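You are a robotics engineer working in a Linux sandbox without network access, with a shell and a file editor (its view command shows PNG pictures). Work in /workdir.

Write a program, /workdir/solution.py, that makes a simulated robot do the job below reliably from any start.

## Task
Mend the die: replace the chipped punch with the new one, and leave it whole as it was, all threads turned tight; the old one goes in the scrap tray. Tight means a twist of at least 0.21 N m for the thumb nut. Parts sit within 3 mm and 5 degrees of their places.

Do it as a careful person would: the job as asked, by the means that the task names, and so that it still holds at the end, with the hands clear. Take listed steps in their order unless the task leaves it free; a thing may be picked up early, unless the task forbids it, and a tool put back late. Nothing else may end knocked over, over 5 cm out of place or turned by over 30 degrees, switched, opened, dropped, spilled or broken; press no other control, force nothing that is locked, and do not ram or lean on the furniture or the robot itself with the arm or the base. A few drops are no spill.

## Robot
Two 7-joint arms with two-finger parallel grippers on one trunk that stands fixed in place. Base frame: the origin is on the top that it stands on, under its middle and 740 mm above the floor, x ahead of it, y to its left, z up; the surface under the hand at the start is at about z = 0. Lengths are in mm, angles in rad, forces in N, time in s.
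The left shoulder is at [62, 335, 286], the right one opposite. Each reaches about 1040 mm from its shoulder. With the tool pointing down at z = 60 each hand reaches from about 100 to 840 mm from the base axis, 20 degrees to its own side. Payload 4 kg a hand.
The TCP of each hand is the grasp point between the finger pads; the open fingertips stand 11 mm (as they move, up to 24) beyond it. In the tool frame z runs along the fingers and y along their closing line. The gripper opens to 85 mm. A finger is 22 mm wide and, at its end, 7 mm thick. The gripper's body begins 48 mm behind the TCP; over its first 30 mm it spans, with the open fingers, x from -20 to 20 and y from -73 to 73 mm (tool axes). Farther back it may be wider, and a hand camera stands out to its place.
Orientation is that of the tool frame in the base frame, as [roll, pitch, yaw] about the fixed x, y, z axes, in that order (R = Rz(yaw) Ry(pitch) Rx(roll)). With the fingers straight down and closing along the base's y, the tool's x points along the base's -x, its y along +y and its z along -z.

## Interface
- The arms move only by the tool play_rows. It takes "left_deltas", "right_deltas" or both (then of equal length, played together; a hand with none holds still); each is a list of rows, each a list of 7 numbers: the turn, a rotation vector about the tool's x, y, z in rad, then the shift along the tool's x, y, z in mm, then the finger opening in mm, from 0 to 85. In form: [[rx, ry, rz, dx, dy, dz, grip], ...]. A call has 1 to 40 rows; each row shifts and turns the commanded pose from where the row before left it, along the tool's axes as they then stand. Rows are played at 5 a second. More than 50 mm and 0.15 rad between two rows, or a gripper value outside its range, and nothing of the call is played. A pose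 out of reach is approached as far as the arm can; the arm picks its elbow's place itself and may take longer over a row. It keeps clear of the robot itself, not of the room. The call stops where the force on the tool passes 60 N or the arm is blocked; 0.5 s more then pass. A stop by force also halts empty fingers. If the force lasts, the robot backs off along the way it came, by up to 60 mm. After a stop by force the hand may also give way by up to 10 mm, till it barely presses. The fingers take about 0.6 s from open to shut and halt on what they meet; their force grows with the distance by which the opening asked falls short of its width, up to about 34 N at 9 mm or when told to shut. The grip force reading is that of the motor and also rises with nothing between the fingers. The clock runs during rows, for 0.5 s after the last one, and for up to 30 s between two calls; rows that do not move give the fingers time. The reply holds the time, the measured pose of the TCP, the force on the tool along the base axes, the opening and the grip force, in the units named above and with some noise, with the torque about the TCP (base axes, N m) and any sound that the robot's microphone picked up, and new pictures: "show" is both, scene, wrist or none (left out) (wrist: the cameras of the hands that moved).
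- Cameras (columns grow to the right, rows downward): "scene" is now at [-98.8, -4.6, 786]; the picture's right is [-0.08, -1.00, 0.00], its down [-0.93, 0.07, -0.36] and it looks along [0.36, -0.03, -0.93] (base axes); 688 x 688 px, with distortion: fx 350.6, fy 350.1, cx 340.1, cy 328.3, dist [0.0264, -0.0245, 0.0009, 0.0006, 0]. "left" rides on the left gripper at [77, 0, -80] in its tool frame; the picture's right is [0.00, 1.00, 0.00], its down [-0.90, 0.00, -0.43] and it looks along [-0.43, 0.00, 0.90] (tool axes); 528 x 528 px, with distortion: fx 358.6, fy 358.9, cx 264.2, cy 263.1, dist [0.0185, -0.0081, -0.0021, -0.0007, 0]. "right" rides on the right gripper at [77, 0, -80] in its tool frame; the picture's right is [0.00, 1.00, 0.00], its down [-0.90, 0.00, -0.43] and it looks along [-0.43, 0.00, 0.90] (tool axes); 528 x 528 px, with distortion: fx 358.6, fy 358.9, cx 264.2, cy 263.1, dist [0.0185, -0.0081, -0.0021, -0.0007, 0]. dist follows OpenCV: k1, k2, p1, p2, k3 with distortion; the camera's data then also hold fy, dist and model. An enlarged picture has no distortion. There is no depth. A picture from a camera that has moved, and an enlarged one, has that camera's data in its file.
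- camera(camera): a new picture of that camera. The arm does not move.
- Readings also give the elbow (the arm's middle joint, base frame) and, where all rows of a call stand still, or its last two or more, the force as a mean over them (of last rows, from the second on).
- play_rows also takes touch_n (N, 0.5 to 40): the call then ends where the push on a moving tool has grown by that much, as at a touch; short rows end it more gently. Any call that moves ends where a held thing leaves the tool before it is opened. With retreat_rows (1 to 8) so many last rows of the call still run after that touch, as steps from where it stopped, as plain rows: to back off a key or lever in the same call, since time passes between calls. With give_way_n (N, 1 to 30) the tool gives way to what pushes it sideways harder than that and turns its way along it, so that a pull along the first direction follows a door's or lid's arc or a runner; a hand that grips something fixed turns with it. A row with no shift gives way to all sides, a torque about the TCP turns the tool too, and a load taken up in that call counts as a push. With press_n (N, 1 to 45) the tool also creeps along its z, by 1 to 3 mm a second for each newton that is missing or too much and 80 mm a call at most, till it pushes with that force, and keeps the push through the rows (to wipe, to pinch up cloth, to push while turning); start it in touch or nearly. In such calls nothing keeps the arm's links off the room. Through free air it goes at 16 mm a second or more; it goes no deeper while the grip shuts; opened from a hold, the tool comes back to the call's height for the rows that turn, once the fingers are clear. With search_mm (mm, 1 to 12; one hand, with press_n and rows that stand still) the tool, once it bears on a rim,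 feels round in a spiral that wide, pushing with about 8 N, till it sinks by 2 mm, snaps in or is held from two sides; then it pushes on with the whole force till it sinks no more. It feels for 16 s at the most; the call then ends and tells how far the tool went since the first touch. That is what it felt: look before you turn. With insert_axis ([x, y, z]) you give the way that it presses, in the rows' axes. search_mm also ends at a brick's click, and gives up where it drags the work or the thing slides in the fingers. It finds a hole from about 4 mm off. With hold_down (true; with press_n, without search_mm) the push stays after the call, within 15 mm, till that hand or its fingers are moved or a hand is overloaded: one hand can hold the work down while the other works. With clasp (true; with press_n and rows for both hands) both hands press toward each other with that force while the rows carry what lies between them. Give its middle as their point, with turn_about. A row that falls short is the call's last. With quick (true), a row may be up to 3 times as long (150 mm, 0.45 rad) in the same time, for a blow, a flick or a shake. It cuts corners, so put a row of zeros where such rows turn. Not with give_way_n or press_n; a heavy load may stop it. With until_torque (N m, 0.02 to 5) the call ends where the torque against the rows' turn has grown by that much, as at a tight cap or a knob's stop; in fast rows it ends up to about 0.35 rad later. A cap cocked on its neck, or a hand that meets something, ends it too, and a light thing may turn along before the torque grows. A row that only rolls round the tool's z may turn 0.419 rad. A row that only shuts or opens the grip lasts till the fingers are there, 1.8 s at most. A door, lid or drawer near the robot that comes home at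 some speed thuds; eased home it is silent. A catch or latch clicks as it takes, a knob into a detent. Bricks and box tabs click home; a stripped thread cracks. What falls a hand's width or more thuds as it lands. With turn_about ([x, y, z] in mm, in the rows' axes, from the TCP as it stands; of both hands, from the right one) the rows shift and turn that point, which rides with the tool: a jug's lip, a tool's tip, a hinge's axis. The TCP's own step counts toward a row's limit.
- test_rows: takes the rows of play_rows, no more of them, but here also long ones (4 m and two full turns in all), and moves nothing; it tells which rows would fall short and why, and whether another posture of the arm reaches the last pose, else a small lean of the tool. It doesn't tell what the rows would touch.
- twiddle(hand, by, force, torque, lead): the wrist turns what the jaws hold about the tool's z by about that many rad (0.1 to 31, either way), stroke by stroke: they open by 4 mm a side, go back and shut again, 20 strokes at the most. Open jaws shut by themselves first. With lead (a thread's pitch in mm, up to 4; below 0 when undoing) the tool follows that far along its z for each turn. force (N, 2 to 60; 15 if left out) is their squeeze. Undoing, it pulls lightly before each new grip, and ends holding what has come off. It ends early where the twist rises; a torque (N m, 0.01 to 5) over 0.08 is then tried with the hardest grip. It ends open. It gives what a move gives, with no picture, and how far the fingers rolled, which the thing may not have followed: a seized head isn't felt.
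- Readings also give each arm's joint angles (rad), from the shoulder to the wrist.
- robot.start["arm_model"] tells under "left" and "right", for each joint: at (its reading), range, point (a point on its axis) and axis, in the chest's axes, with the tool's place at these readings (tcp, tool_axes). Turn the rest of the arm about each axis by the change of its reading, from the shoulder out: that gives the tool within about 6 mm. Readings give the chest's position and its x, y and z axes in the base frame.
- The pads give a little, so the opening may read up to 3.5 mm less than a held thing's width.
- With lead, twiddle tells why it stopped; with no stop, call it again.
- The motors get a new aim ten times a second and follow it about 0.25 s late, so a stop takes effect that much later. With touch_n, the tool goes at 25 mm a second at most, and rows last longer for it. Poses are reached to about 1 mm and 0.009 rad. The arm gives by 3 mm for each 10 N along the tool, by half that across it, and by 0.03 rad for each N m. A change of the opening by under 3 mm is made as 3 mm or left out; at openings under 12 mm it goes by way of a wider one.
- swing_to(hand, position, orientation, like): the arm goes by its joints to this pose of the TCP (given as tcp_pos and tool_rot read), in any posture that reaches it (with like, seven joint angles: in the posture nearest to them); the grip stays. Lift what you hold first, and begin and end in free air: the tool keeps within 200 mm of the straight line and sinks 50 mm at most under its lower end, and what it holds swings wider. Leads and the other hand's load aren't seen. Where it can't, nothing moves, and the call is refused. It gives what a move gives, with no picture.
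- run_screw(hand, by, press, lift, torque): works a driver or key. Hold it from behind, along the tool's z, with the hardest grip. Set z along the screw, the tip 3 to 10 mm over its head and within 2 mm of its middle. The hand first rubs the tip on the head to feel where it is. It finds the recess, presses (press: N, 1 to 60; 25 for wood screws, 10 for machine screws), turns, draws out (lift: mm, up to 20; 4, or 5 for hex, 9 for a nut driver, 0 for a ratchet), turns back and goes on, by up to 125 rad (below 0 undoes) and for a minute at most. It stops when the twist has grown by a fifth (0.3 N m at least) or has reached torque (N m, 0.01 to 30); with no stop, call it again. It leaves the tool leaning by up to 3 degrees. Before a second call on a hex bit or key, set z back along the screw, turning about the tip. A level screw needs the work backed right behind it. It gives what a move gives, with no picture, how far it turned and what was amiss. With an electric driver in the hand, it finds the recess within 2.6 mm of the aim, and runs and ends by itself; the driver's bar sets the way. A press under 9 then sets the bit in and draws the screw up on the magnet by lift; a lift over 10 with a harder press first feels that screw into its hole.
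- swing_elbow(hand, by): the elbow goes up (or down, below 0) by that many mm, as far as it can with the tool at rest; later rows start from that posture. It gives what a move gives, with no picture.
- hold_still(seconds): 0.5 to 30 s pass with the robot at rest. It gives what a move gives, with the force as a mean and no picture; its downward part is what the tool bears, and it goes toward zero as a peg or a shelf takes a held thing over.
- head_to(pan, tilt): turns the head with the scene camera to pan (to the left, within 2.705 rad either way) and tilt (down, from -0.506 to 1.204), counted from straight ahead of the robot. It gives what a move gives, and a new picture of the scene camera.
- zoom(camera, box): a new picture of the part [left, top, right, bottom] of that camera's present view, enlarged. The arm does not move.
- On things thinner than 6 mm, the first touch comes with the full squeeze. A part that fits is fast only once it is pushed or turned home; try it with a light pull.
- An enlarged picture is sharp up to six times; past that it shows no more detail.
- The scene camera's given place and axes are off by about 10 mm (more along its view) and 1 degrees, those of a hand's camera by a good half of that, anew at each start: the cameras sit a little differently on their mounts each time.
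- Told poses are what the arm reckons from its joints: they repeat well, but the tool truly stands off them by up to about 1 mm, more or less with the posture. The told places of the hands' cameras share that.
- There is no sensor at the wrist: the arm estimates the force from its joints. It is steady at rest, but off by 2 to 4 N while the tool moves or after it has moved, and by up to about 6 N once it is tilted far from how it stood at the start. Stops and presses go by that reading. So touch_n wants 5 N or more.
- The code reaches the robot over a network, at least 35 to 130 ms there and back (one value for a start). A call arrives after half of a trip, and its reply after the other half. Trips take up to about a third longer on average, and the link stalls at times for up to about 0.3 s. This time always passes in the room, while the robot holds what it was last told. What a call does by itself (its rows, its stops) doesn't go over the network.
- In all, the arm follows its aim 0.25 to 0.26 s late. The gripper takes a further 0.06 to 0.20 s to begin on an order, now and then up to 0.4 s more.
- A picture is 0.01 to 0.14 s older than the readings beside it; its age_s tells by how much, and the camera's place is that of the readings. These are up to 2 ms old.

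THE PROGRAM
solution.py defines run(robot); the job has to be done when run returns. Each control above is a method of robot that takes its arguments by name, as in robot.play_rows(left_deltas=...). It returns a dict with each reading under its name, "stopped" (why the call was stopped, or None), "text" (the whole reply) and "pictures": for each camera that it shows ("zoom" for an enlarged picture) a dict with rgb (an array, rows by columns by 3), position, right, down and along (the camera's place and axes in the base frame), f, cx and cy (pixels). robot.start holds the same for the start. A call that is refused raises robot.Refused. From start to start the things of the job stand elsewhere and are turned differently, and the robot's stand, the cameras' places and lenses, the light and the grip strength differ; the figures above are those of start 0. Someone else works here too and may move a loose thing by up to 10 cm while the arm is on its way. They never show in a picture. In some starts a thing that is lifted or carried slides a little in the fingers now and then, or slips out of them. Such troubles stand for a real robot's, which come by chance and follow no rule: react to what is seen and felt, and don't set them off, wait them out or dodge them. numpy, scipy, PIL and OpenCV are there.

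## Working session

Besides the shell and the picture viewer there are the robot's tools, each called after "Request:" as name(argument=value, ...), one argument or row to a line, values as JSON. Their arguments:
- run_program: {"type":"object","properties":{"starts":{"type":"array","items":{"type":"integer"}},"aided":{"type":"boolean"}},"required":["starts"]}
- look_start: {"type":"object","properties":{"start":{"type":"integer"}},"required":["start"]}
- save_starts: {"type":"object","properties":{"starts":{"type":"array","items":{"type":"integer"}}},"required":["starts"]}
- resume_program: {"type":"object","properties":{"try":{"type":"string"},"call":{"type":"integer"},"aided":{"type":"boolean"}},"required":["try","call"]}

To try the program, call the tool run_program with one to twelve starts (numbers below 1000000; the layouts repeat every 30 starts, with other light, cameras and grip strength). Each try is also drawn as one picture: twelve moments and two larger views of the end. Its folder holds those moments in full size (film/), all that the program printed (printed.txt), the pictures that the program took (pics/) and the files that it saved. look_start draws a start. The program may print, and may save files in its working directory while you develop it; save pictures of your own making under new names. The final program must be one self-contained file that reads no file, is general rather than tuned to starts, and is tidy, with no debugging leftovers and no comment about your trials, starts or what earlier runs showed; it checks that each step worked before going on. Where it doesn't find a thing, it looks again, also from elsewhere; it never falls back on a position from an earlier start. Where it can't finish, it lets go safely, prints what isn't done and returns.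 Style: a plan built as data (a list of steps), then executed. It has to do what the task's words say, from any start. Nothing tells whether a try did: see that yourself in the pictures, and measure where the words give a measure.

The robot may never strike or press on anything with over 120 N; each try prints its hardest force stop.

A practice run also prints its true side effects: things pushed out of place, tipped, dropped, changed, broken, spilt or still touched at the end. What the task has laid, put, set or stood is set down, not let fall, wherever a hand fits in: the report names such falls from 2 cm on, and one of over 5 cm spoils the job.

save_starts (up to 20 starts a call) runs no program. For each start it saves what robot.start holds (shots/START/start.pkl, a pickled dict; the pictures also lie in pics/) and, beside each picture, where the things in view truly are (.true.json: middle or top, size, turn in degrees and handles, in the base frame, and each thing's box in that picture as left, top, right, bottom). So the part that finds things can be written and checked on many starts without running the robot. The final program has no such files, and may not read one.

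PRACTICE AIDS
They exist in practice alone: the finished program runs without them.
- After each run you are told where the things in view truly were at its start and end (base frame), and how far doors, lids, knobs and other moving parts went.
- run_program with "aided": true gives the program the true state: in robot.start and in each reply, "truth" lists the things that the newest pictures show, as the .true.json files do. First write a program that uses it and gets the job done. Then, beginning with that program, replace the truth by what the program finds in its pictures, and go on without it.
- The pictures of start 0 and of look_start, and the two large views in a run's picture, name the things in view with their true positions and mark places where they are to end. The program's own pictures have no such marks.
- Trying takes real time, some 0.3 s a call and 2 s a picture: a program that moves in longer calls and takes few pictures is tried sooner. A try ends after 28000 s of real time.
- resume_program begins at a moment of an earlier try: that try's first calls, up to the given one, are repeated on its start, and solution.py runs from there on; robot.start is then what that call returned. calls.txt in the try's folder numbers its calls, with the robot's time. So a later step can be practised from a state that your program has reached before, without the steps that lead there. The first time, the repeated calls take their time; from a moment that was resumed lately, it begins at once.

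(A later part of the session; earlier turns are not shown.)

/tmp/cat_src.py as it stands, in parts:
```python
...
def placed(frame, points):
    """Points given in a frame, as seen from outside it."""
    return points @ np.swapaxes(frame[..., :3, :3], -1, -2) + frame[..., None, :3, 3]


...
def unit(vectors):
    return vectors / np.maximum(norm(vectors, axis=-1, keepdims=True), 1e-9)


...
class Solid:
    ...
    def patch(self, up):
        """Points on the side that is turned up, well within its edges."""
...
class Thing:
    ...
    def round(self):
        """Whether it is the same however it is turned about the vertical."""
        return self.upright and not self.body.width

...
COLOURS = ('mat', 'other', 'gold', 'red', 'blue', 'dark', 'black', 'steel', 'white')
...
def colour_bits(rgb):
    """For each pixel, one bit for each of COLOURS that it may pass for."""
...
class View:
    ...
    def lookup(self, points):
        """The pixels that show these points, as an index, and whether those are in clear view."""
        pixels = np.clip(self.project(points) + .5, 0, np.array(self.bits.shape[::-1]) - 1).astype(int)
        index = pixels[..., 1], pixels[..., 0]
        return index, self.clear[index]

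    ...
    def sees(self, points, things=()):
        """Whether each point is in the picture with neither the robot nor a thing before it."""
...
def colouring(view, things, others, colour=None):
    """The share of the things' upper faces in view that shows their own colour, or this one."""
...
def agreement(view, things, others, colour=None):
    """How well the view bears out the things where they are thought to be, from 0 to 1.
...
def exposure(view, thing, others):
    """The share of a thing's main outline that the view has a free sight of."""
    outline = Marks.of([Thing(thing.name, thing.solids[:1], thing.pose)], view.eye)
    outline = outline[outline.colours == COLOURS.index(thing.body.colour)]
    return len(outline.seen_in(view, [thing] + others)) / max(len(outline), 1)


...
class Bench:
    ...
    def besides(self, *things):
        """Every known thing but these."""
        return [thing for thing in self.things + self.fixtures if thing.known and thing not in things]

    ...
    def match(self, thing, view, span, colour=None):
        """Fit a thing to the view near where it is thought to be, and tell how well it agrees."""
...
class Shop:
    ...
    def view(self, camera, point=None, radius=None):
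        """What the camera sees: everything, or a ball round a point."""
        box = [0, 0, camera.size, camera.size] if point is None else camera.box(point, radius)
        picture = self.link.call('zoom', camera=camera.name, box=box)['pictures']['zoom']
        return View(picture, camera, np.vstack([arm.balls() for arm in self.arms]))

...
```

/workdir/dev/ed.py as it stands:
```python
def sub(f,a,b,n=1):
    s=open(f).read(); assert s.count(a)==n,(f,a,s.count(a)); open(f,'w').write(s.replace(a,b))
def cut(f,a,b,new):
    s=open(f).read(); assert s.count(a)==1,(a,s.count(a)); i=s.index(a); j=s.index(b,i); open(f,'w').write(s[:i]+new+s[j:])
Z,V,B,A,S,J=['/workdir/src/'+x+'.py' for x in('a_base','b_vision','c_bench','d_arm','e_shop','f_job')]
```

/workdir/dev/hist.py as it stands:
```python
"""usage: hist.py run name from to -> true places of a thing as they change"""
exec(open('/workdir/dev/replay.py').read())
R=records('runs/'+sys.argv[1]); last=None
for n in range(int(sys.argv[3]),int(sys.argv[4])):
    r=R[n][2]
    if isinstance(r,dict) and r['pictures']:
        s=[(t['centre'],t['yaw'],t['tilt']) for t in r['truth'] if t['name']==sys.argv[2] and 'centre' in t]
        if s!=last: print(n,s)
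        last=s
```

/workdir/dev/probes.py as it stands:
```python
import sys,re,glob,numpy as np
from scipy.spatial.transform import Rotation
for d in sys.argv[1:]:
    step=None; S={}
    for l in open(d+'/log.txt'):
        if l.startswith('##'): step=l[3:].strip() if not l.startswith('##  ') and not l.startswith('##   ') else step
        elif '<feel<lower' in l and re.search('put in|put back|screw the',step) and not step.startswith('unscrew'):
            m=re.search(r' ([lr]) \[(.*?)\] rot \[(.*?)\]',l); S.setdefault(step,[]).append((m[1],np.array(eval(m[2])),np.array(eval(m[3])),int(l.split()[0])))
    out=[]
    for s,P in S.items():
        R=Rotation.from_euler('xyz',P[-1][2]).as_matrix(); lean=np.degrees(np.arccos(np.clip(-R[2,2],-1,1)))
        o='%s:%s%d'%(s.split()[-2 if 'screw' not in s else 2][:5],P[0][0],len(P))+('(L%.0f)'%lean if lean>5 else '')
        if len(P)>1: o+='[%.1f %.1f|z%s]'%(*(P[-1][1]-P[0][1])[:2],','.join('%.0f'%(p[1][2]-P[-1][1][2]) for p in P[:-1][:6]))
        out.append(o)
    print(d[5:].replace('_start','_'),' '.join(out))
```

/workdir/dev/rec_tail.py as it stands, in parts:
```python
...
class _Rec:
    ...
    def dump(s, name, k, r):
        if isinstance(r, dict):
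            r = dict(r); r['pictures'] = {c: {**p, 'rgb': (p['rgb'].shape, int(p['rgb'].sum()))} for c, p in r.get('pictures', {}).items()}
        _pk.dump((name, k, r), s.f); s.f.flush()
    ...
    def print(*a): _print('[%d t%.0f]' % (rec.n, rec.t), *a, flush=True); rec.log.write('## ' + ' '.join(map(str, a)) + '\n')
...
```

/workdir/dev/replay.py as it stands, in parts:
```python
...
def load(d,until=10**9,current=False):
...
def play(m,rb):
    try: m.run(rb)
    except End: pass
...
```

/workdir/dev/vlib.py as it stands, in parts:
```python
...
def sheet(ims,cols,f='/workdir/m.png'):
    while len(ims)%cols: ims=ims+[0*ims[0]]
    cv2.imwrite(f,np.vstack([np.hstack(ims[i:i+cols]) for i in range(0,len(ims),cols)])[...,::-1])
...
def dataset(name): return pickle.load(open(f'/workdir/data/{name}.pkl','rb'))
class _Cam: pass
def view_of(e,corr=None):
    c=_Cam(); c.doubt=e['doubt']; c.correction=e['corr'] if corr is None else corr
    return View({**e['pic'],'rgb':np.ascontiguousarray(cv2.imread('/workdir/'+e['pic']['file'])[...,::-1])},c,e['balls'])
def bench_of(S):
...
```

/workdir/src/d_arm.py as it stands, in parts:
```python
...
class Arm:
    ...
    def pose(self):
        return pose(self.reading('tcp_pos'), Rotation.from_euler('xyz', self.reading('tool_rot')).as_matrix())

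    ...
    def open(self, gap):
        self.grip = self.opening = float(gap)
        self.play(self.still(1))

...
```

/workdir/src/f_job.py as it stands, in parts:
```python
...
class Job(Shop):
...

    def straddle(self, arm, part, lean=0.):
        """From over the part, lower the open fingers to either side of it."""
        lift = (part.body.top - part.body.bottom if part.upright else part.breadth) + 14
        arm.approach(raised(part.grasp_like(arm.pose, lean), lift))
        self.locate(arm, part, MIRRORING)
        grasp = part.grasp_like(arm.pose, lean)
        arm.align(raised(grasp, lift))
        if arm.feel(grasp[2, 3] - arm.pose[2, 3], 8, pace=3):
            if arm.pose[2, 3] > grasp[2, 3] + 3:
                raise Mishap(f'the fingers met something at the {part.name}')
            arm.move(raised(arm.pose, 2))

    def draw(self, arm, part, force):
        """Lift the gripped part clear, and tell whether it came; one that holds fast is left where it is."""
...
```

```bash
cd /workdir; cat dev/mis.py; OMP_NUM_THREADS=1 python dev/hist.py 019_start101 'backing plate' 270 530; sed -n '/## put back the backing/,$p' runs/019_start101/log.txt | head -18 | cut -c1-190
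```

```text
"""usage: mis.py run:call ...  -> sheet of the last zoom pictures before these calls"""
exec(open('/workdir/dev/replay.py').read())
ims=[]; C={}
for a in sys.argv[1:]:
    d,n=a.split(':'); n=int(n); R=C.get(d) or C.setdefault(d,records('runs/'+d))
    while not (isinstance(R[n][2],dict) and R[n][2]['pictures']): n-=1
    im=cv2.resize(cv2.imread(list(R[n][2]['pictures'].values())[0]['file']),(380,380),interpolation=cv2.INTER_AREA)
    cv2.putText(im,'%s:%d'%(d,n),(4,14),0,.5,(255,255,255),1); ims.append(im)
while len(ims)%4: ims.append(0*ims[0])
cv2.imwrite('m.png',np.vstack([np.hstack(ims[i:i+4]) for i in range(0,len(ims),4)]))
274 [([124.0, -71.0, 79.0], 96.0, 0)]
289 [([123.0, -71.0, 136.0], 96.0, 0)]
295 [([307.0, -190.0, 155.0], 120.0, 0)]
298 [([222.0, -239.0, 155.0], 120.0, 0)]
300 [([222.0, -240.0, 21.0], 120.0, 0)]
308 [([227.0, -236.0, 9.0], 120.0, 0)]
## put back the backing plate
395 t696.9 R1479 swing_to [swing<travel<travel<rest] r [306.9, -157.1, 195.5] rot [3.12, 0.22, 0.85] F [-1.2, -2.0, 0.9] tz -0.09 gap 27.2 gf 0.0  
396 t699.6 R1481 swing_to [swing<travel<travel<rest] r [380.3, -365.7, 255.5] rot [3.12, 0.14, 0.03] F [0.1, 0.5, 1.1] tz -0.05 gap 27.2 gf 0.0  
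397 t702.3 R1483 swing_to [swing<travel<travel<rest] r [282.6, -575.8, 319.9] rot [3.13, 0.07, -0.77] F [-0.5, 0.9, 0.6] tz 0.0 gap 27.2 gf 0.1  
398 t704.9 R1485 swing_to [swing<travel<travel<rest] r [64.2, -657.3, 386.6] rot [-3.14, 0.0, -1.57] F [-2.0, -0.2, -0.2] tz -0.19 gap 27.2 gf 0.1  
399 t704.9 R1485 test_rows [accepts<travel<travel<rest] every row is in reach  
400 t706.1 R1485 play_rows [play<open<hover<take] l [61.7, 664.9, 386.0] rot [3.14, -0.0, 1.57] F [-0.4, -1.5, -0.8] tz -0.03 gap 57.5 gf 0.1  
401 t708.8 R1487 swing_to [swing<travel<get_over<hover] l [331.0, 635.6, 351.2] rot [-3.12, -0.0, 0.91] F [-1.3, -1.1, -0.2] tz 0.03 gap 57.5 gf 0.2  
402 t711.4 R1489 swing_to [swing<travel<get_over<hover] l [532.6, 392.5, 302.5] rot [-3.1, -0.01, 0.25] F [-0.8, -1.2, -0.5] tz -0.03 gap 57.5 gf 0.1  
403 t714.0 R1491 swing_to [swing<travel<get_over<hover] l [510.7, 35.9, 241.2] rot [-3.12, -0.01, -0.41] F [-0.4, -0.3, -0.3] tz 0.08 gap 57.5 gf 0.1  
404 t716.5 R1492 swing_to [swing<travel<get_over<hover] l [225.2, -236.1, 169.3] rot [-3.14, 0.0, -1.05] F [-0.1, 0.4, -0.8] tz -0.03 gap 57.5 gf 0.1  
405 t716.5 R1493 test_rows [accepts<travel<get_over<hover] every row is in reach  
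406 t716.5 R1494 zoom [view<locate<hover<take] left [152, 103, 390, 341]  
407 t716.5 R1494 zoom [view<locate<hover<take] left [0, 0, 528, 528]  
##   the backing plate is not where it was
408 t718.7 R1496 play_rows [play<feel<recover] l [225.2, -235.9, 175.5] rot [-3.14, 0.0, -1.05] F [-0.3, -0.7, -0.3] tz -0.12 gap 57.5 gf 0.0  
409 t720.3 R1497 swing_to [swing<travel<travel<look_at] l [227.7, -244.7, 205.0] rot [-3.14, 0.0, -1.31] F [0.3, 0.3, -1.1] tz -0.03 gap 57.5 gf 0.1  
410 t720.3 R1497 test_rows [accepts<travel<travel<look_at] every row is in reach  
```

```bash
cd /workdir; OMP_NUM_THREADS=1 python dev/mis.py 019_start101:407; python dev/probes.py runs/019_*
```

```text
019_101 new:r1(L17)
019_103 new:l1 backi:l1 shank:l2[0.3 0.1|z6] first:l2[-0.2 1.1|z8] secon:r1
019_108 new:l1 backi:l1 shank:l1 first:l2[-0.2 -0.3|z7] secon:r1
019_111 new:r1 backi:l1 shank:l1 first:l1 secon:l1
019_113 new:r1(L16) backi:l3[0.8 0.2|z24,17] shank:l1 first:l1 secon:l1
019_115 new:l1 backi:l1 shank:l2[0.4 1.3|z7] first:l1 secon:l2[-0.7 0.4|z8]
019_134 new:l2[-96.2 -39.0|z-49] backi:r4(L15)[-128.4 -200.0|z-73,23,25] shank:l6(L28)[-0.2 5.4|z-5,-6,-0,1,18] first:l1 secon:l1
019_90 new:l1 backi:l12[-0.2 -1.2|z24,23,24,25,3,24] shank:r2[-0.3 0.2|z5] first:r1 secon:l1
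019_91 new:l1 backi:l1 shank:l1 first:l1 secon:l1
019_92 new:l1 backi:l1 shank:l4[0.3 0.8|z6,5,6] first:l1 secon:l2[-0.3 0.9|z8]
019_93 new:l1(L14) backi:l1 shank:l1 first:l2[0.5 0.7|z8] secon:l1
019_97 new:r1(L15) backi:l1 shank:l1 first:l1 secon:l2[-0.1 1.3|z8]
```

```bash
cd /workdir; cat > /tmp/a.py <<'E'
exec(open('/workdir/dev/replay.py').read())
m,rb=load('runs/019_start101',until=408); m.print=lambda *a:None
ims=[]
F=m.fit
def fit(view,things,others,*a,**k):
    s=F(view,things,others,*a,**k)
    if things[0].name=='backing plate' and rb.n>=290:
        print(rb.n,round(s,2),'col %.2f'%m.colouring(view,things,others),'other %.2f'%m.colouring(view,things,others,'other'),things[0].pose[:3,3])
        if rb.n in(306,307,308,406,407): ims.append(cv2.resize(m.draw(view,things,others),(500,500)))
        if rb.n==406:
            p=m.placed(things[0].pose,things[0].body.patch(m.UP)); idx,_=view.lookup(p); print(cv2.cvtColor(view.rgb/255,cv2.COLOR_RGB2HSV)[idx].round(2)[::3])
    return s
m.fit=fit; play(m,rb); m.sheet(ims[:3],3)
E
OMP_NUM_THREADS=1 python /tmp/a.py
```

```text
298 1.0 col 1.00 other 1.00 [ 220.57 -239.4   146.73]
300 0.95 col 1.00 other 1.00 [ 220.58 -240.51   12.86]
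308 1.0 col 1.00 other 1.00 [ 225.91 -236.41    0.  ]
362 0.89 col 1.00 other 1.00 [ 226.73 -237.08    0.  ]
362 0.76 col 1.00 other 1.00 [ 225.05 -235.77    0.  ]
406 0.43 col 0.43 other 1.00 [ 226.86 -236.87    0.  ]
[[210.69   0.73   0.89]
 [211.15   0.72   0.9 ]
 [211.62   0.68   0.95]
 [213.53   0.62   0.97]
 [214.27   0.59   0.97]
 [213.63   0.63   0.98]
 [213.85   0.64   0.96]
 [211.39   0.73   0.9 ]
 [209.63   0.8    0.74]
 [207.28   0.94   0.44]]
407 0.14 col 0.39 other 0.93 [ 238.11 -256.9     0.  ]
407 0.0 col 0.00 other 0.00 [153.3  -75.81   0.  ]
407 0.23 col 0.43 other 0.93 [ 218.1  -217.38    0.  ]
407 0.0 col 0.00 other 0.67 [135.52 -93.1   -0.  ]
407 0 col 0.00 other 0.00 [131.42 -55.79   0.  ]
407 0.08 col 0.25 other 0.25 [ 131.69 -118.03    0.  ]
407 0.0 col 0.00 other 0.91 [123.7  -71.35  69.92]
```

View /workdir/m.png

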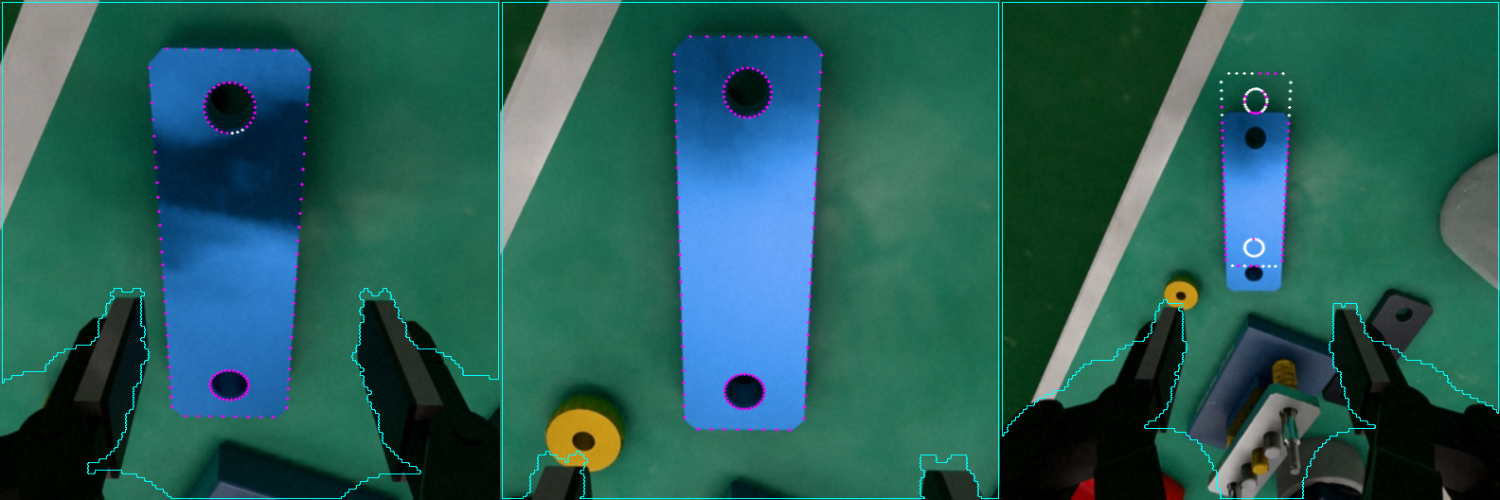

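```bash
cd /workdir; cat dev/harvest.py dev/t8.py; ls data | head -50; du -sh data runs; df -h /workdir | tail -1
```

```text
"""harvest the views of a run with the beliefs before and after each: data/<run>.pkl"""
exec(open('/workdir/dev/replay.py').read())
def snap(b):
    return dict(things={t.name:dict(pose=t.pose.copy(),known=t.known,doubt=t.doubt,carrier=None if t.carrier is None else t.carrier.name) for t in b.things},
        top=None if b.top is None else(b.top.body.length,b.top.body.width,b.top.pose),walls=[w.pose for w in b.walls],columns=[f.pose[:3,3] for f in b.fixtures[2:4]])
for d in sys.argv[1:]:
    m,rb=load(d); m.print=lambda *a:None; out=[]
    def v(r,shop,cam,*a):
        fn=[]; f=sys._getframe(2); who=f.f_locals.get('thing',f.f_locals.get('part',f.f_locals.get('die')))
        while f and f.f_code.co_name!='perform': fn.append(f.f_code.co_name); f=f.f_back
        p=rb.R[rb.n][2]['pictures']['zoom']
        out.append(dict(n=rb.n,who=who and who.name,cam=cam.name,pic=p,corr=cam.correction.copy(),doubt=cam.doubt,balls=np.vstack([x.balls() for x in shop.arms]),fn='<'.join(fn),before=snap(shop.bench),truth=rb.truth,tool=cam.arm.pose if cam.arm else None))
    wrap(m.Shop,'view',v)
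    c=m.Link.call
    def call(s,*a,**k):
        if out and 'after' not in out[-1]: out[-1]['after']=snap(rb.job.bench)
        return c(s,*a,**k)
    m.Link.call=call
    play(m,rb); out[-1].setdefault('after',snap(rb.job.bench))
    pickle.dump(out,open('/workdir/data/'+os.path.basename(d)+'.pkl','wb')); print(d,len(out))
"""usage: t8.py least runs... : scores and errors of locate / check_hold views with the present code"""
exec(open('/workdir/dev/vlib.py').read())
import collections, multiprocessing as mp
NAME={'die':'die base','new punch':'punch','first nut':'thumb nut','second nut':'thumb nut'}
MID={'die':57,'new punch':22,'chipped punch':22,'first nut':7.5,'second nut':7.5,'shank plate':18.3,'backing plate':9,'scrap tray':13}
def err(t,truth):
    c=[x for x in truth if x['name']==NAME.get(t.name,t.name) and 'centre' in x]
    if not c or t.name not in MID: return None
    p=t.pose[:3,3]+MID[t.name]*t.pose[:3,2]; x=min(c,key=lambda x:norm(p-x['centre']))
    return norm(p[:2]-x['centre'][:2]),p[2]-x['centre'][2],np.degrees(np.arccos(min(1,t.pose[2,2])))-x['tilt']
def one(run):
    out=[]
    for e in dataset(run):
        fn=e['fn'].split('<')[0]
        if e['cam']=='scene' or not e['who'] or fn not in('locate','check_hold') or e['doubt']>2: continue
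        if fn=='locate' and 'strokes' in e['fn'] and e['n']%3: continue
        b=bench_of(e['before']); v=view_of(e); t=b[e['who']]; g=b.group(t); o=b.besides(*g); e0=err(t,e['truth'])
        if e0 is None or e0[0]>8+t.doubt: continue
        if fn=='check_hold': col='other'; sc=fit(v,[t],o,[6,0,8,0,.2,0],[2,1.5,1.5,.01,.04,.01],e['tool'][:3,:3],col)
        else: col=None; sc=b.match(t,v,6+max(v.doubt,t.doubt))
        er=err(t,e['truth']); c=colouring(v,g,o,col); im=None
        if sc<float(sys.argv[1]) or er[0]>2.6 or abs(er[1])>2.6 or abs(er[2])>3.5:
            im=cv2.resize(draw(v,g,o),(380,380))
            cv2.putText(im,'%s %d %s'%(run[-2:],e['n'],t.name),(5,16),0,.5,(255,255,0),1); cv2.putText(im,'%.2f c%.2f e%.1f %.1f %.0f'%(sc,c,*er),(5,34),0,.5,(255,255,0),1)
        out.append((fn,t.name.replace('first ','').replace('second ',''),sc,c,er,im))
    return out
R=sum(mp.Pool(2).map(one,sys.argv[2:],1),[]); S=collections.defaultdict(list)
for r in R: S[r[:2]].append((r[2],r[3],r[4][0],abs(r[4][1]),abs(r[4][2])))
for k,x in sorted(S.items()):
    x=np.array(x); print('%-28s%4d'%(' '.join(k),len(x)),'score',np.percentile(x[:,0],[0,2,50]),'col',np.percentile(x[:,1],[0,2,50]),'xy',np.percentile(x[:,2],[50,98,100]),'z',np.percentile(x[:,3],[50,100]),'tilt',np.percentile(x[:,4],[50,100]))
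ims=[r[5] for r in R if r[5] is not None]; print(len(ims))
if ims: sheet(ims[::1+len(ims)//21][:20],5)
012_start0.pkl
012_start1.pkl
012_start4.pkl
014_start1.pkl
014_start14.pkl
014_start19.pkl
014_start2.pkl
014_start23.pkl
014_start4.pkl
016_start33.pkl
016_start35.pkl
016_start36.pkl
016_start37.pkl
016_start38.pkl
016_start39.pkl
016_start42.pkl
016_start44.pkl
016_start48.pkl
016_start49.pkl
016_start55.pkl
016_start56.pkl
33M	data
3.9G	runs
/dev/vda        252G  5.7G   76G   7% /
```

```bash
cd /workdir; export OMP_NUM_THREADS=1 OPENBLAS_NUM_THREADS=1; cat dev/vlib.py | head -60; ls -d runs/017_* runs/018_* runs/019_* | grep -v -e 017_start46 -e 017_start52 | xargs -P2 -n1 python dev/harvest.py > /tmp/harv.txt 2>&1 &
sleep 560; wc -l /tmp/harv.txt
```

```text
import os,sys,pickle,time,json,glob,linecache,numpy as np,cv2
src=''.join(open(f).read() for f in sorted(glob.glob('/workdir/src/[a-z]_*.py')))
open('/tmp/cat_src.py','w').write(src)
exec(compile(src,'/tmp/cat_src.py','exec'))
np.set_printoptions(precision=2,suppress=True,linewidth=200)
def undist(p):
    if 'dist' not in p: return p
    K=np.array([[p['f'],0,p['cx']],[0,p['fy'],p['cy']],[0,0,1]]); K2=K.copy(); K2[1,1]=p['f']
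    q={k:v for k,v in p.items() if k not in('dist','fy')}; q['rgb']=cv2.undistort(p['rgb'],K,np.array(p['dist']),None,K2); return q
def start_of(s): return pickle.load(open(f'/workdir/shots/{s%30}/start.pkl','rb'))
def truth_of(s):
    T={}
    for c in('scene','left','right'):
        for t in json.load(open(f'/workdir/shots/{s%30}/pics/000_{c}.true.json'))['things']: T.setdefault(t['name'],t)
    return T
def draw(v,things,others=(),k=1,mask=True):
    im=np.ascontiguousarray(cv2.resize(v.rgb,None,fx=k,fy=k,interpolation=cv2.INTER_CUBIC).clip(0,255).astype(np.uint8))
    if mask:
        c=cv2.resize(v.clear.astype(np.uint8),None,fx=k,fy=k,interpolation=cv2.INTER_NEAREST)
        im[cv2.morphologyEx(c,cv2.MORPH_GRADIENT,np.ones((2,2)))>0]=(0,255,255)
    things=list(things)
    if things:
      m=Marks.of(things,v.eye).seen_in(v,things+list(others))
      if len(m):
        miss,cl=m.offsets(v,1.5); sl=max(.6,v.pixel_size(m.points.mean(0)))
        for p,e,c in zip(v.project(m.points),miss,cl):
            cv2.circle(im,tuple(np.int32(((p+.5)*k-.5)*16)),16,(255,0,255) if abs(e)<sl and c>.2 else (255,255,255),-1,cv2.LINE_AA,4)
    return im
def sheet(ims,cols,f='/workdir/m.png'):
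    while len(ims)%cols: ims=ims+[0*ims[0]]
    cv2.imwrite(f,np.vstack([np.hstack(ims[i:i+cols]) for i in range(0,len(ims),cols)])[...,::-1])
def flat(x,y,yaw=0,z=0): return pose((x,y,z),turn(yaw*UP))
def show(T): return '%7.2f %7.2f %6.2f yaw %7.2f tilt %.2f'%(*T[:3,3],np.degrees(heading(T)-np.pi/2),np.degrees(np.arccos(min(1,T[2,2]))))
def dataset(name): return pickle.load(open(f'/workdir/data/{name}.pkl','rb'))
class _Cam: pass
def view_of(e,corr=None):
    c=_Cam(); c.doubt=e['doubt']; c.correction=e['corr'] if corr is None else corr
    return View({**e['pic'],'rgb':np.ascontiguousarray(cv2.imread('/workdir/'+e['pic']['file'])[...,::-1])},c,e['balls'])
def bench_of(S):
    b=Bench(S['columns'])
    for t in b.things:
        s=S['things'][t.name]; t.carrier=None; t.local=s['pose'].copy(); t.found=s['known']; t.doubt=s['doubt']
    for t in b.things:
        c=S['things'][t.name]['carrier']
        if c in('left','right'):
            h=_Cam(); h.known=True; h.pose=np.eye(4); h.name=c; t.hand_over(h)
        elif c: t.hand_over(b[c]); t.found=True
    if S['top']: b.top=Thing('mat',(Solid(*S['top'][:2],-400,400),),S['top'][2])
    return b
8 /tmp/harv.txt
```

```bash
cd /workdir; cat /tmp/harv.txt; ps aux | grep -c '[h]arvest'; ls data | wc -l
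```

```text
runs/017_start41 200
runs/017_start45 209
runs/017_start47 155
runs/017_start50 197
runs/017_start54 151
runs/017_start57 165
runs/017_start58 151
runs/017_start59 159
runs/017_start40 124
runs/018_start104 127
runs/018_start60 144
runs/018_start63 147
runs/018_start70 154
runs/017_start74 105
runs/018_start71 162
runs/018_start73 145
runs/018_start75 161
runs/018_start76 144
runs/018_start78 140
runs/018_start80 149
runs/018_start81 149
runs/018_start82 183
runs/019_start103 142
runs/019_start108 141
runs/019_start101 290
runs/019_start111 141
runs/019_start113 160
runs/019_start115 149
runs/019_start90 154
runs/019_start134 192
runs/019_start91 139
runs/019_start92 167
runs/019_start93 144
runs/019_start97 171
0
55
```

```bash
cd /workdir; export OMP_NUM_THREADS=1 OPENBLAS_NUM_THREADS=1; python - <<'E'
exec(open('/workdir/dev/ed.py').read())
sub('/workdir/dev/vlib.py',"c=_Cam(); c.doubt=e['doubt'];","c=_Cam(); c.told=camera_pose; c.doubt=e['doubt'];")
E
cat > dev/t9.py <<'E'
"""collect the hsv of the patches of every well-fitted thing -> /tmp/hsv.pkl"""
exec(open('/workdir/dev/vlib.py').read())
import multiprocessing as mp
def one(run):
    out=[]
    for e in dataset(run):
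        fn=e['fn'].split('<')[0]
        if fn=='check_hold' or 'strokes' in e['fn'] and 'hover' not in e['fn'] or 'straddle' in e['fn']: continue
        b=bench_of(e['after']); v=None
        for t in b.things:
            if not t.known or t is b.leaflet or hasattr(t.carrier,'name') and t.carrier.name in('left','right'): continue
            if fn=='locate' and e['pic']['f']>400 and t.name!=e['who']: continue
            v=v or view_of(e); o=b.besides(t)
            if exposure(v,t,o)<.5: continue
            if agreement(v,[t],o,'other')<.6: continue
            hsv=cv2.cvtColor(v.rgb/255,cv2.COLOR_RGB2HSV)
            for so in t.solids:
                if so.colour and so.colour!='steel':
                    p=placed(t.pose,so.patch(t.pose[2,:3])); p=p[v.sees(p+unit(v.eye-p),o+[t])]
                    if len(p)>=3: out.append((run,e['n'],e['cam'],t.name,so.colour,hsv[v.lookup(p)[0]],v.rgb[v.lookup(p)[0]]))
    return out
R=sum(mp.Pool(2).map(one,[os.path.basename(f)[:-4] for f in sorted(glob.glob('data/01[6-9]*.pkl'))],1),[])
pickle.dump(R,open('/tmp/hsv.pkl','wb')); print(len(R))
E
time python dev/t9.py; cat > dev/t10.py <<'E'
exec(open('/workdir/dev/vlib.py').read())
import collections
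R=pickle.load(open('/tmp/hsv.pkl','rb')); S=collections.defaultdict(list)
for run,n,cam,name,col,hsv,rgb in R:
    ok=colour_bits(rgb[None])[0]>>COLOURS.index(col)&1>0
    S[name.replace('first ','').replace('second ','')].append((ok.mean(),run[2:].replace('start',''),n,cam[0],np.median(hsv[~ok],0).round(2).tolist() if (~ok).any() else 0))
for k,x in S.items():
    x.sort(key=lambda e:e[0]); print(k,len(x),np.percentile([e[0] for e in x],[0,1,3,10,50]))
    for e in x[:6]:
        if e[0]<.75: print('    %.2f %s %d %s'%e[:4],np.round(e[4],2))
E
python dev/t10.py
```

```text
4143
die 989 [0.6  0.91 1.   1.   1.  ]
    0.60 8_60 327 l [225.81   0.07   0.73]
    0.70 9_90 329 l [35.44  0.08  0.82]
scrap tray 326 [0.75 0.84 0.91 0.97 1.  ]
nut 1456 [0.   0.57 1.   1.   1.  ]
    0.00 6_44 36 s [39.04  0.31  0.86]
    0.14 6_35 38 s [217.31   0.26   0.31]
    0.14 9_92 36 s [202.15   0.66   0.23]
    0.29 8_75 30 s [186.03   0.13   0.2 ]
    0.43 6_44 12 s [38.93  0.31  0.86]
    0.43 7_50 28 s [110.03   0.25   0.24]
shank plate 500 [0.4  0.67 0.79 0.91 1.  ]
    0.40 9_90 337 l [30.09  0.42  0.1 ]
    0.50 8_81 338 l [40.53  0.45  0.1 ]
    0.52 9_90 24 r [27.21  0.4   0.11]
    0.54 9_90 251 r [26.57  0.45  0.09]
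    0.54 9_90 534 r [28.3   0.46  0.1 ]
    0.67 9_90 280 r [29.46  0.43  0.09]
new punch 238 [0.   0.46 0.84 1.   1.  ]
    0.00 8_70 324 r [90.62  0.99  0.33]
    0.14 8_63 381 l [42.21  0.99  0.14]
    0.43 9_103 336 r [105.83   0.86   0.3 ]
    0.50 9_101 350 r [74.34  0.55  0.37]
    0.57 8_71 65 l [185.89   0.54   0.12]
    0.71 6_36 57 l [38.11  0.32  0.82]
backing plate 246 [0.   0.43 0.75 0.93 1.  ]
    0.00 9_113 457 r [217.19   0.53   1.  ]
    0.25 6_36 294 r [204.95   0.6    1.  ]
    0.43 9_101 524 l [213.22   0.61   1.  ]
    0.43 9_101 775 l [213.38   0.63   0.93]
    0.43 9_101 1036 l [212.9    0.62   1.  ]
    0.54 9_101 658 l [213.17   0.63   0.99]
chipped punch 200 [0.14 0.85 0.86 1.   1.  ]
    0.14 7_41 341 r [269.09   0.04   0.56]
    0.50 9_113 442 r [6.91 0.7  0.05]
rack 188 [0.65 0.82 0.86 1.   1.  ]
    0.65 8_73 20 l [157.13   0.18   0.22]
real	1m7.677s
user	2m8.656s
sys	0m2.441s
```

```bash
cd /workdir; export OMP_NUM_THREADS=1; s(){ awk -v a=$2 -v b=$3 '$1+0>=a && $1+0<=b || (/^##/ && p) {print; p=1} $1+0>b {p=0}' runs/$1/log.txt | grep -v test_rows | sed 's/play_rows //; s/ R[0-9]* / /; s/rot \[/[/' | cut -c1-175; }; echo 101; s 019_start101 255 275; python dev/hist.py 019_start101 'shank plate' 240 280; echo 97; s 019_start97 341 352; python dev/hist.py 019_start97 'shank plate' 330 392; echo 93; s 019_start93 246 260;  python dev/hist.py 019_start93 'shank plate' 230 262
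```

```text
101
255 t481.6 [play<shut<take<bring] l [123.2, -71.1, 112.0] [-3.14, 0.0, -1.48] F [2.3, -1.6, -0.1] tz 0.19 gap 43.9 gf 39.2  
256 t483.7 [play<feel<lift<draw] l [123.2, -70.7, 116.0] [3.14, 0.0, -1.48] F [2.7, -3.4, -7.0] tz 0.19 gap 43.9 gf 39.4  
257 t486.7 [play<feel<lift<draw] l [122.4, -70.5, 150.9] [3.14, 0.0, -1.48] F [-0.1, -1.6, -6.5] tz -0.03 gap 43.9 gf 39.4  
258 t486.7 zoom [view<check_hold<put<bring] left [51, 85, 493, 527]  
259 t488.3 [play<follow<move<travel] l [122.6, -70.4, 170.2] [3.14, 0.0, -1.48] F [-0.6, -2.2, -6.3] tz -0.08 gap 43.9 gf 39.9  
260 t490.1 swing_to [swing<travel<get_over<put] l [-0.1, -161.6, 169.7] [3.14, 0.0, -1.57] F [-0.6, -0.9, -4.8] tz -0.01 gap 43.9 gf 40.5  
262 t491.8 swing_to [swing<travel<travel<look_below] l [76.0, -163.4, 172.0] [3.13, -0.0, -1.57] F [-1.2, -1.3, 0.3] tz -0.07 gap 0.0 gf 28.7 stopped (left hand): the held thi
##   the left arm was stopped: stopped (left hand): the held thing left the tool; the commanded pose is now the measured one
263 t493.0 [play<open<recover] l [75.2, -163.2, 171.6] [3.14, -0.0, -1.57] F [-0.8, -2.0, 0.0] tz -0.03 gap 56.8 gf 0.0  
264 t497.0 swing_to [swing<travel<travel<look_at] l [83.8, -167.2, 205.3] [3.14, 0.0, -0.52] F [0.8, -1.0, 0.3] tz 0.08 gap 56.8 gf 0.1  
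266 t497.0 zoom [view<sweep<searches<find] left [0, 0, 528, 528]  
267 t500.6 [play<follow<move<travel] l [83.8, -167.0, 209.3] [3.14, 0.0, -0.53] F [1.1, -1.2, -0.4] tz 0.07 gap 56.8 gf 0.2  
268 t502.8 swing_to [swing<travel<travel<look_at] l [82.5, -114.8, 386.2] [3.14, 0.0, -0.52] F [0.5, -0.4, -1.4] tz -0.07 gap 56.8 gf 0.0  
269 t506.5 swing_to [swing<travel<travel<look_at] l [66.2, -114.7, 386.4] [-3.14, 0.0, -1.57] F [2.0, -1.9, -1.8] tz 0.09 gap 56.8 gf 0.2  
270 t510.2 swing_to [swing<travel<travel<look_at] l [50.0, -114.8, 386.1] [-3.14, 0.0, -2.62] F [0.3, -0.8, -1.0] tz -0.04 gap 56.8 gf 0.1  
271 t512.3 swing_to [swing<travel<travel<look_at] l [47.6, -172.3, 209.8] [-3.14, 0.0, -2.61] F [0.8, -0.3, -1.1] tz -0.02 gap 56.8 gf 0.0  
273 t513.4 [play<follow<move<travel] l [47.5, -172.4, 185.2] [-3.14, 0.0, -2.62] F [-0.6, -0.6, 1.0] tz 0.08 gap 56.8 gf 0.1  
274 t513.4 zoom [view<locate<inspect<verify] left [161, 118, 376, 333]  
275 t513.4 zoom [view<inspect<verify<find] left [0, 0, 528, 528]  
## lift off the backing plate
243 [([124.0, -71.0, 106.0], 96.0, 0)]
258 [([123.0, -70.0, 145.0], 96.0, 0)]
266 [([56.0, -168.0, 18.0], 99.0, 0)]
97
341 t579.1 [play<shut<take<bring] l [218.8, -275.4, 112.7] [3.14, 0.0, -0.08] F [0.0, 1.3, 0.2] tz -0.11 gap 44.2 gf 43.5  
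342 t580.1 [play<shut<take<bring] l [218.8, -275.4, 112.7] [3.14, 0.0, -0.08] F [0.0, 1.4, 0.2] tz -0.1 gap 44.2 gf 44.1  
343 t582.1 [play<feel<lift<draw] l [218.6, -275.2, 116.4] [3.14, 0.0, -0.08] F [0.5, -1.7, -4.0] tz -0.27 gap 44.2 gf 43.5  
344 t585.1 [play<feel<lift<draw] l [218.5, -276.3, 156.3] [3.13, 0.0, -0.08] F [-0.8, 0.6, 3.7] tz -0.39 gap 44.2 gf 0.0  
345 t585.1 zoom [view<check_hold<put<bring] left [32, 65, 494, 527]  
346 t586.1 [play<follow<move<travel] l [218.5, -275.9, 156.4] [3.14, 0.0, -0.08] F [-0.6, -0.2, 0.6] tz -0.13 gap 0.0 gf 35.5 stopped in row 1 (left hand): the held thing left
##   the left arm was stopped: stopped in row 1 (left hand): the held thing left the tool; the commanded pose is now the measured one
347 t587.5 [play<open<recover] l [218.5, -275.8, 156.5] [3.14, 0.0, -0.08] F [0.0, 0.9, 1.1] tz -0.21 gap 57.0 gf 0.1  
348 t588.9 [play<feel<recover] l [218.4, -275.4, 174.9] [3.14, 0.0, -0.08] F [-1.1, -1.2, 1.5] tz -0.19 gap 57.0 gf 0.1  
349 t593.2 swing_to [swing<travel<travel<look_at] l [220.9, -284.9, 204.8] [-3.14, 0.0, -1.31] F [-0.8, -1.1, 2.1] tz -0.3 gap 57.0 gf 0.0  
351 t593.2 zoom [view<sweep<searches<find] left [0, 0, 528, 528]  
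352 t599.3 swing_to [swing<travel<travel<look_at] l [222.0, -275.9, 238.9] [-3.14, 0.0, 0.0] F [0.1, -0.5, 1.9] tz -0.19 gap 57.0 gf 0.0  
334 [([219.0, -275.0, 106.0], -5.0, 0)]
345 [([219.0, -276.0, 106.0], -4.0, 0)]
372 [([220.0, -275.0, 145.0], -4.0, 0)]
378 [([283.0, -227.0, 164.0], -75.0, 0)]
381 [([381.0, -201.0, 163.0], -74.0, 0)]
383 [([380.0, -201.0, 31.0], -74.0, 0)]
390 [([381.0, -201.0, 18.0], -75.0, 0)]
93
247 t484.9 zoom [view<look_below<put<bring] left [0, 0, 528, 528]  
248 t486.8 swing_to [swing<travel<travel<look_below] l [79.7, -161.6, 171.1] [3.14, 0.0, -0.78] F [-0.9, 0.1, -3.5] tz -0.04 gap 44.1 gf 32.9  
250 t486.8 zoom [view<check_hold<lower<put] left [28, 60, 495, 527]  
251 t490.0 [play<approach<lower<put] l [80.0, -160.1, 114.5] [3.14, 0.0, -0.78] F [-2.1, -0.2, 0.7] tz -0.02 gap 2.0 gf 3.2 stopped in row 12 (left hand): the held thing left 
##   the left hand met something
252 t491.4 [play<open<recover] l [80.0, -160.5, 114.8] [3.14, 0.0, -0.78] F [-2.3, 0.0, 0.6] tz 0.03 gap 57.1 gf 0.0  
253 t494.7 [play<feel<recover] l [80.6, -160.8, 175.1] [3.14, 0.0, -0.78] F [-0.6, 0.4, 0.0] tz -0.05 gap 57.7 gf 0.1  
254 t496.4 swing_to [swing<travel<travel<look_at] l [84.8, -167.6, 204.5] [3.14, 0.0, -1.05] F [0.6, -0.4, 0.7] tz 0.05 gap 57.7 gf 0.1  
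256 t496.4 zoom [view<sweep<searches<find] left [0, 0, 528, 528]  
257 t499.3 swing_to [swing<travel<travel<look_at] l [89.6, -168.4, 184.8] [3.14, 0.0, -1.04] F [-1.3, -0.6, 1.4] tz 0.01 gap 57.1 gf 0.0  
259 t499.3 zoom [view<locate<inspect<verify] left [152, 102, 374, 324]  
260 t499.3 zoom [view<inspect<verify<find] left [0, 0, 528, 528]  
## lift off the backing plate
231 [([179.0, -96.0, 106.0], -38.0, 0)]
241 [([179.0, -96.0, 145.0], -38.0, 0)]
247 [([151.0, -89.0, 165.0], -45.0, 0)]
250 [([80.0, -162.0, 165.0], -44.0, 0)]
256 [([85.0, -160.0, 18.0], -48.0, 0)]
```

```bash
cd /workdir; export OMP_NUM_THREADS=1; s(){ awk -v a=$2 -v b=$3 '$1+0>=a && $1+0<=b || (/^##/ && p) {print; p=1} $1+0>b {p=0}' runs/$1/log.txt | grep -v test_rows | sed 's/play_rows //; s/ R[0-9]* / /; s/rot \[/[/' | cut -c1-175; }; s 019_start134 153 166; python dev/hist.py 019_start134 'thumb nut' 150 168;  s 019_start134 654 668; s 019_start134 715 747 | grep -v 'move<align';  python dev/hist.py 019_start134 'shank plate' 640 750
```

```text
153 t274.1 [play<feel<lift<draw] l [14.2, -97.4, 137.2] [3.14, 0.0, 1.03] F [-1.0, -0.9, -0.6] tz 0.01 gap 29.7 gf 39.5  
154 t275.7 [play<feel<lift<draw] l [14.5, -98.1, 152.0] [3.14, 0.0, 1.03] F [0.0, -0.7, -0.9] tz 0.03 gap 29.7 gf 39.7  
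155 t275.7 zoom [view<check_hold<put<bring] left [158, 246, 368, 456]  
156 t276.9 [play<follow<move<travel] l [14.3, -97.7, 170.2] [-3.14, -0.0, 1.03] F [1.0, 0.0, -2.0] tz 0.02 gap 29.7 gf 39.0  
157 t281.0 swing_to [swing<travel<get_over<put] l [110.5, -161.9, 165.2] [-3.1, -0.02, -0.12] F [-0.4, -0.7, -1.0] tz 0.1 gap 29.7 gf 39.3  
158 t285.0 swing_to [swing<travel<get_over<put] l [237.9, -199.4, 171.6] [-3.14, 0.02, -1.18] F [0.9, 0.4, 0.1] tz 0.11 gap 0.0 gf 28.3 stopped (left hand): the held thing lef
##   the left arm was stopped: stopped (left hand): the held thing left the tool; the commanded pose is now the measured one
159 t286.1 [play<open<recover] l [237.8, -199.4, 171.3] [-3.14, 0.02, -1.18] F [0.8, 0.5, 0.0] tz 0.11 gap 43.1 gf 0.0  
160 t287.3 swing_to [swing<travel<travel<look_at] l [239.3, -209.3, 205.3] [3.14, 0.0, -1.31] F [0.2, 0.6, -0.5] tz 0.15 gap 43.1 gf 0.1  
162 t287.3 zoom [view<sweep<searches<find] left [0, 0, 528, 528]  
163 t289.0 swing_to [swing<travel<travel<look_at] l [239.8, -217.8, 187.0] [3.14, 0.0, -1.31] F [0.6, 1.0, -0.1] tz 0.02 gap 43.1 gf 0.1  
165 t289.0 zoom [view<locate<inspect<verify] left [211, 174, 313, 276]  
166 t289.0 zoom [view<inspect<verify<find] left [0, 0, 528, 528]  
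## unscrew the second nut
155 [([29.0, -200.0, 105.0], 98.0, 0), ([15.0, -98.0, 132.0], -52.0, 0)]
162 [([29.0, -200.0, 105.0], 98.0, 0), ([237.0, -208.0, 8.0], -172.0, 0)]
655 t1014.0 zoom [view<locate<hover<take] left [149, 160, 375, 386]  
656 t1019.7 [play<approach<straddle<take] l [-157.9, -340.0, 50.4] [3.14, -0.26, -2.61] F [-0.5, 0.4, 0.0] tz 0.12 gap 57.7 gf 0.1  
657 t1019.7 zoom [view<locate<straddle<take] left [60, 122, 465, 527]  
658 t1020.8 [play<follow<move<align] l [-158.1, -339.1, 51.0] [-3.14, -0.26, -2.62] F [-0.1, 0.3, -0.9] tz 0.04 gap 57.7 gf 0.0  
659 t1023.1 [play<feel<straddle<take] l [-158.3, -339.6, 25.1] [-3.14, -0.26, -2.62] F [-0.7, 1.2, -0.5] tz 0.28 gap 57.7 gf 0.1  
660 t1024.6 [play<shut<take<bring] l [-158.3, -339.3, 26.5] [-3.14, -0.26, -2.62] F [-0.6, 0.4, -0.9] tz 0.29 gap 44.0 gf 39.6  
661 t1025.5 [play<shut<take<bring] l [-158.3, -339.3, 26.5] [-3.14, -0.26, -2.62] F [-0.9, 0.4, -0.8] tz 0.31 gap 44.0 gf 39.3  
662 t1027.5 [play<feel<lift<draw] l [-157.8, -339.1, 30.1] [-3.14, -0.26, -2.62] F [-0.6, 0.3, -6.3] tz 0.11 gap 44.0 gf 39.7  
663 t1028.9 [play<feel<lift<draw] l [-158.7, -339.1, 42.5] [-3.14, -0.26, -2.62] F [-1.1, 0.7, 0.4] tz 0.34 gap 19.9 gf 30.0 stopped in row 4 (left hand): the held thing left 
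##   the shank plate has slipped out of the fingers
664 t1030.0 [play<open<recover] l [-158.7, -339.1, 42.5] [-3.14, -0.26, -2.62] F [-0.7, 0.5, 0.2] tz 0.4 gap 57.7 gf 0.0  
665 t1036.0 [play<feel<recover] l [-158.3, -338.6, 175.6] [-3.14, -0.26, -2.62] F [-1.2, 0.4, -1.7] tz 0.2 gap 57.7 gf 0.0  
666 t1037.7 swing_to [swing<travel<travel<look_at] l [-127.1, -307.0, 198.5] [-3.14, -0.35, -2.35] F [-0.6, 0.9, 0.4] tz 0.21 gap 57.7 gf 0.2  
668 t1037.7 zoom [view<sweep<searches<find] left [0, 0, 528, 528]  
716 t1098.2 [play<feel<lower<put] l [21.8, -143.6, 126.1] [3.13, -0.37, -1.43] F [-1.1, -0.6, -5.0] tz 0.28 gap 44.0 gf 39.2 stopped in row 16 (left hand): the force on the to
717 t1099.9 [play<follow<move<lower] l [23.0, -144.2, 152.9] [3.14, -0.37, -1.43] F [0.1, 0.2, -6.2] tz 0.12 gap 44.0 gf 39.5  
718 t1099.9 zoom [view<check_hold<lower<put] left [42, 85, 484, 527]  
720 t1104.7 [play<feel<lower<put] l [20.8, -144.8, 127.2] [3.14, -0.37, -1.43] F [1.2, 2.0, -3.1] tz 0.12 gap 44.0 gf 38.9 stopped in row 16 (left hand): the force on the tool
721 t1106.4 [play<follow<move<lower] l [20.0, -145.1, 153.7] [3.14, -0.37, -1.43] F [-0.8, 1.2, -6.1] tz 0.0 gap 44.0 gf 39.3  
722 t1106.4 zoom [view<check_hold<lower<put] left [43, 86, 484, 527]  
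726 t1111.4 [play<feel<lower<put] l [22.4, -145.7, 144.2] [3.14, -0.37, -1.43] F [-0.1, 0.2, -5.6] tz -0.08 gap 44.0 gf 38.8 stopped in row 7 (left hand): the force on the too
727 t1112.5 [play<follow<move<lower] l [22.3, -145.8, 154.7] [3.14, -0.37, -1.43] F [0.3, 1.0, -6.8] tz 0.15 gap 44.0 gf 38.7  
728 t1112.5 zoom [view<check_hold<lower<put] left [43, 86, 484, 527]  
732 t1119.3 [play<feel<lower<put] l [21.5, -141.3, 126.5] [3.13, -0.48, -1.44] F [-0.1, -0.4, -4.2] tz 0.23 gap 44.0 gf 38.2 stopped in row 16 (left hand): the force on the to
733 t1121.0 [play<follow<move<lower] l [21.8, -141.8, 153.5] [3.13, -0.48, -1.44] F [0.0, 0.8, -6.3] tz 0.03 gap 44.0 gf 38.8  
734 t1121.0 zoom [view<check_hold<lower<put] left [44, 88, 483, 527]  
##   the left arm was stopped: stopped in row 2 (left hand): the held thing left the tool; the commanded pose is now the measured one
736 t1123.7 [play<open<recover] l [20.0, -143.1, 154.3] [3.14, -0.49, -1.41] F [-0.2, 0.9, -0.4] tz -0.16 gap 56.8 gf 0.0  
737 t1125.2 [play<feel<recover] l [20.0, -142.9, 174.6] [3.14, -0.49, -1.41] F [0.2, 1.7, -1.3] tz 0.08 gap 56.8 gf 0.0  
738 t1126.8 [play<follow<move<travel] l [19.6, -143.0, 270.6] [3.14, -0.49, -1.41] F [-0.1, -1.5, -2.7] tz 0.03 gap 56.8 gf 0.0  
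739 t1129.6 swing_to [swing<travel<travel<look_at] l [19.2, -160.7, 269.8] [-3.14, -0.0, -1.83] F [-0.1, -0.2, -0.6] tz 0.15 gap 56.8 gf 0.0  
741 t1131.0 [play<follow<move<travel] l [18.8, -160.2, 204.8] [3.14, 0.0, -1.83] F [-0.4, -0.7, 0.1] tz 0.18 gap 56.8 gf 0.0  
742 t1131.0 zoom [view<sweep<searches<find] left [0, 0, 528, 528]  
743 t1133.8 [play<follow<move<travel] l [18.2, -160.6, 270.7] [3.14, 0.0, -1.83] F [-0.2, -0.4, -1.6] tz 0.07 gap 56.8 gf 0.0  
744 t1134.6 swing_to [swing<travel<travel<look_at] l [19.5, -159.1, 274.0] [3.14, 0.0, -1.83] F [-0.2, -0.9, -2.0] tz 0.11 gap 56.8 gf 0.1  
746 t1134.6 zoom [view<locate<inspect<verify] left [152, 114, 374, 336]  
747 t1134.6 zoom [view<inspect<verify<find] left [0, 0, 528, 528]  
## screw the first nut on tight
655 [([-161.0, -341.0, 18.0], 30.0, 0)]
668 [([-161.0, -341.0, 18.0], 29.0, 0)]
689 [([-162.0, -341.0, 34.0], 29.0, 0)]
698 [([122.0, -152.0, 163.0], 90.0, 15)]
701 [([23.0, -152.0, 164.0], 97.0, 1)]
703 [([22.0, -152.0, 139.0], 98.0, 0)]
707 [([22.0, -151.0, 140.0], 98.0, 0)]
711 [([23.0, -151.0, 134.0], 98.0, 7)]
718 [([24.0, -150.0, 139.0], 98.0, 1)]
722 [([21.0, -151.0, 139.0], 98.0, 1)]
728 [([23.0, -153.0, 139.0], 98.0, 7)]
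734 [([23.0, -150.0, 139.0], 97.0, 1)]
742 [([22.0, -149.0, 106.0], 98.0, 0)]
```

```bash
cd /workdir; export OMP_NUM_THREADS=1; cat > dev/slides.py <<'E'
exec(open('/workdir/dev/vlib.py').read())
import re
NAME={'new punch':'punch','first nut':'thumb nut','second nut':'thumb nut'}
for f in sorted(glob.glob('data/01[6-9]*.pkl')+glob.glob('data/02*.pkl')):
    run=os.path.basename(f)[:-4]; D=dataset(run); out=[]; last=None
    for e in D:
        if e['fn'].startswith('locate<straddle') and 'strokes' not in e['fn']: last=None
        if not e['fn'].startswith('check_hold'): continue
        c=[x for x in e['truth'] if x['name']==NAME.get(e['who'],e['who']) and 'centre' in x]
        if not c: continue
        p=min((placed(inv(e['tool']),np.array([x['centre']],float))[0] for x in c),key=norm)
        if last is not None and last[0]==e['who'] and e['n']-last[2]<14 and abs(p[2]-last[1][2])>2.2: out.append('%s@%d %s'%(e['who'][:5],e['n'],(p-last[1]).round().astype(int)))
        last=(e['who'],p,e['n'])
    step=''
    for l in open('runs/'+run+'/log.txt'):
        if re.match('## [a-z]',l): step=l[3:].strip()
        if 'the held thing' in l and not l.startswith('#'): out.append('OUT@%s(%s)'%(l.split()[0],' '.join(step.split()[-2:]) if 'screw' not in step else 'nut'))
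    if out: print(run,*out)
E
python dev/slides.py
```

```text
016_start39 backi@291 [ 0 -1  4]
016_start48 backi@327 [-1  0  6] backi@524 [1 1 3] OUT@579(shank plate)
016_start49 backi@386 [0 0 6]
017_start40 OUT@216(nut)
017_start50 backi@287 [1 0 2] backi@408 [1 0 3]
017_start54 shank@265 [ 0 -1  3] shank@470 [-1  0  3]
017_start57 shank@514 [1 0 4]
018_start60 first@145 [-1  0  2]
018_start70 backi@411 [ 0 -2  4] backi@427 [0 0 5]
018_start71 shank@282 [0 0 4]
018_start81 chipp@406 [0 0 4] OUT@134(nut)
019_start101 OUT@262(shank plate)
019_start134 shank@711 [0 0 5] OUT@158(nut) OUT@663(shank plate) OUT@735(shank plate)
019_start93 OUT@251(shank plate)
019_start97 OUT@346(shank plate)
```

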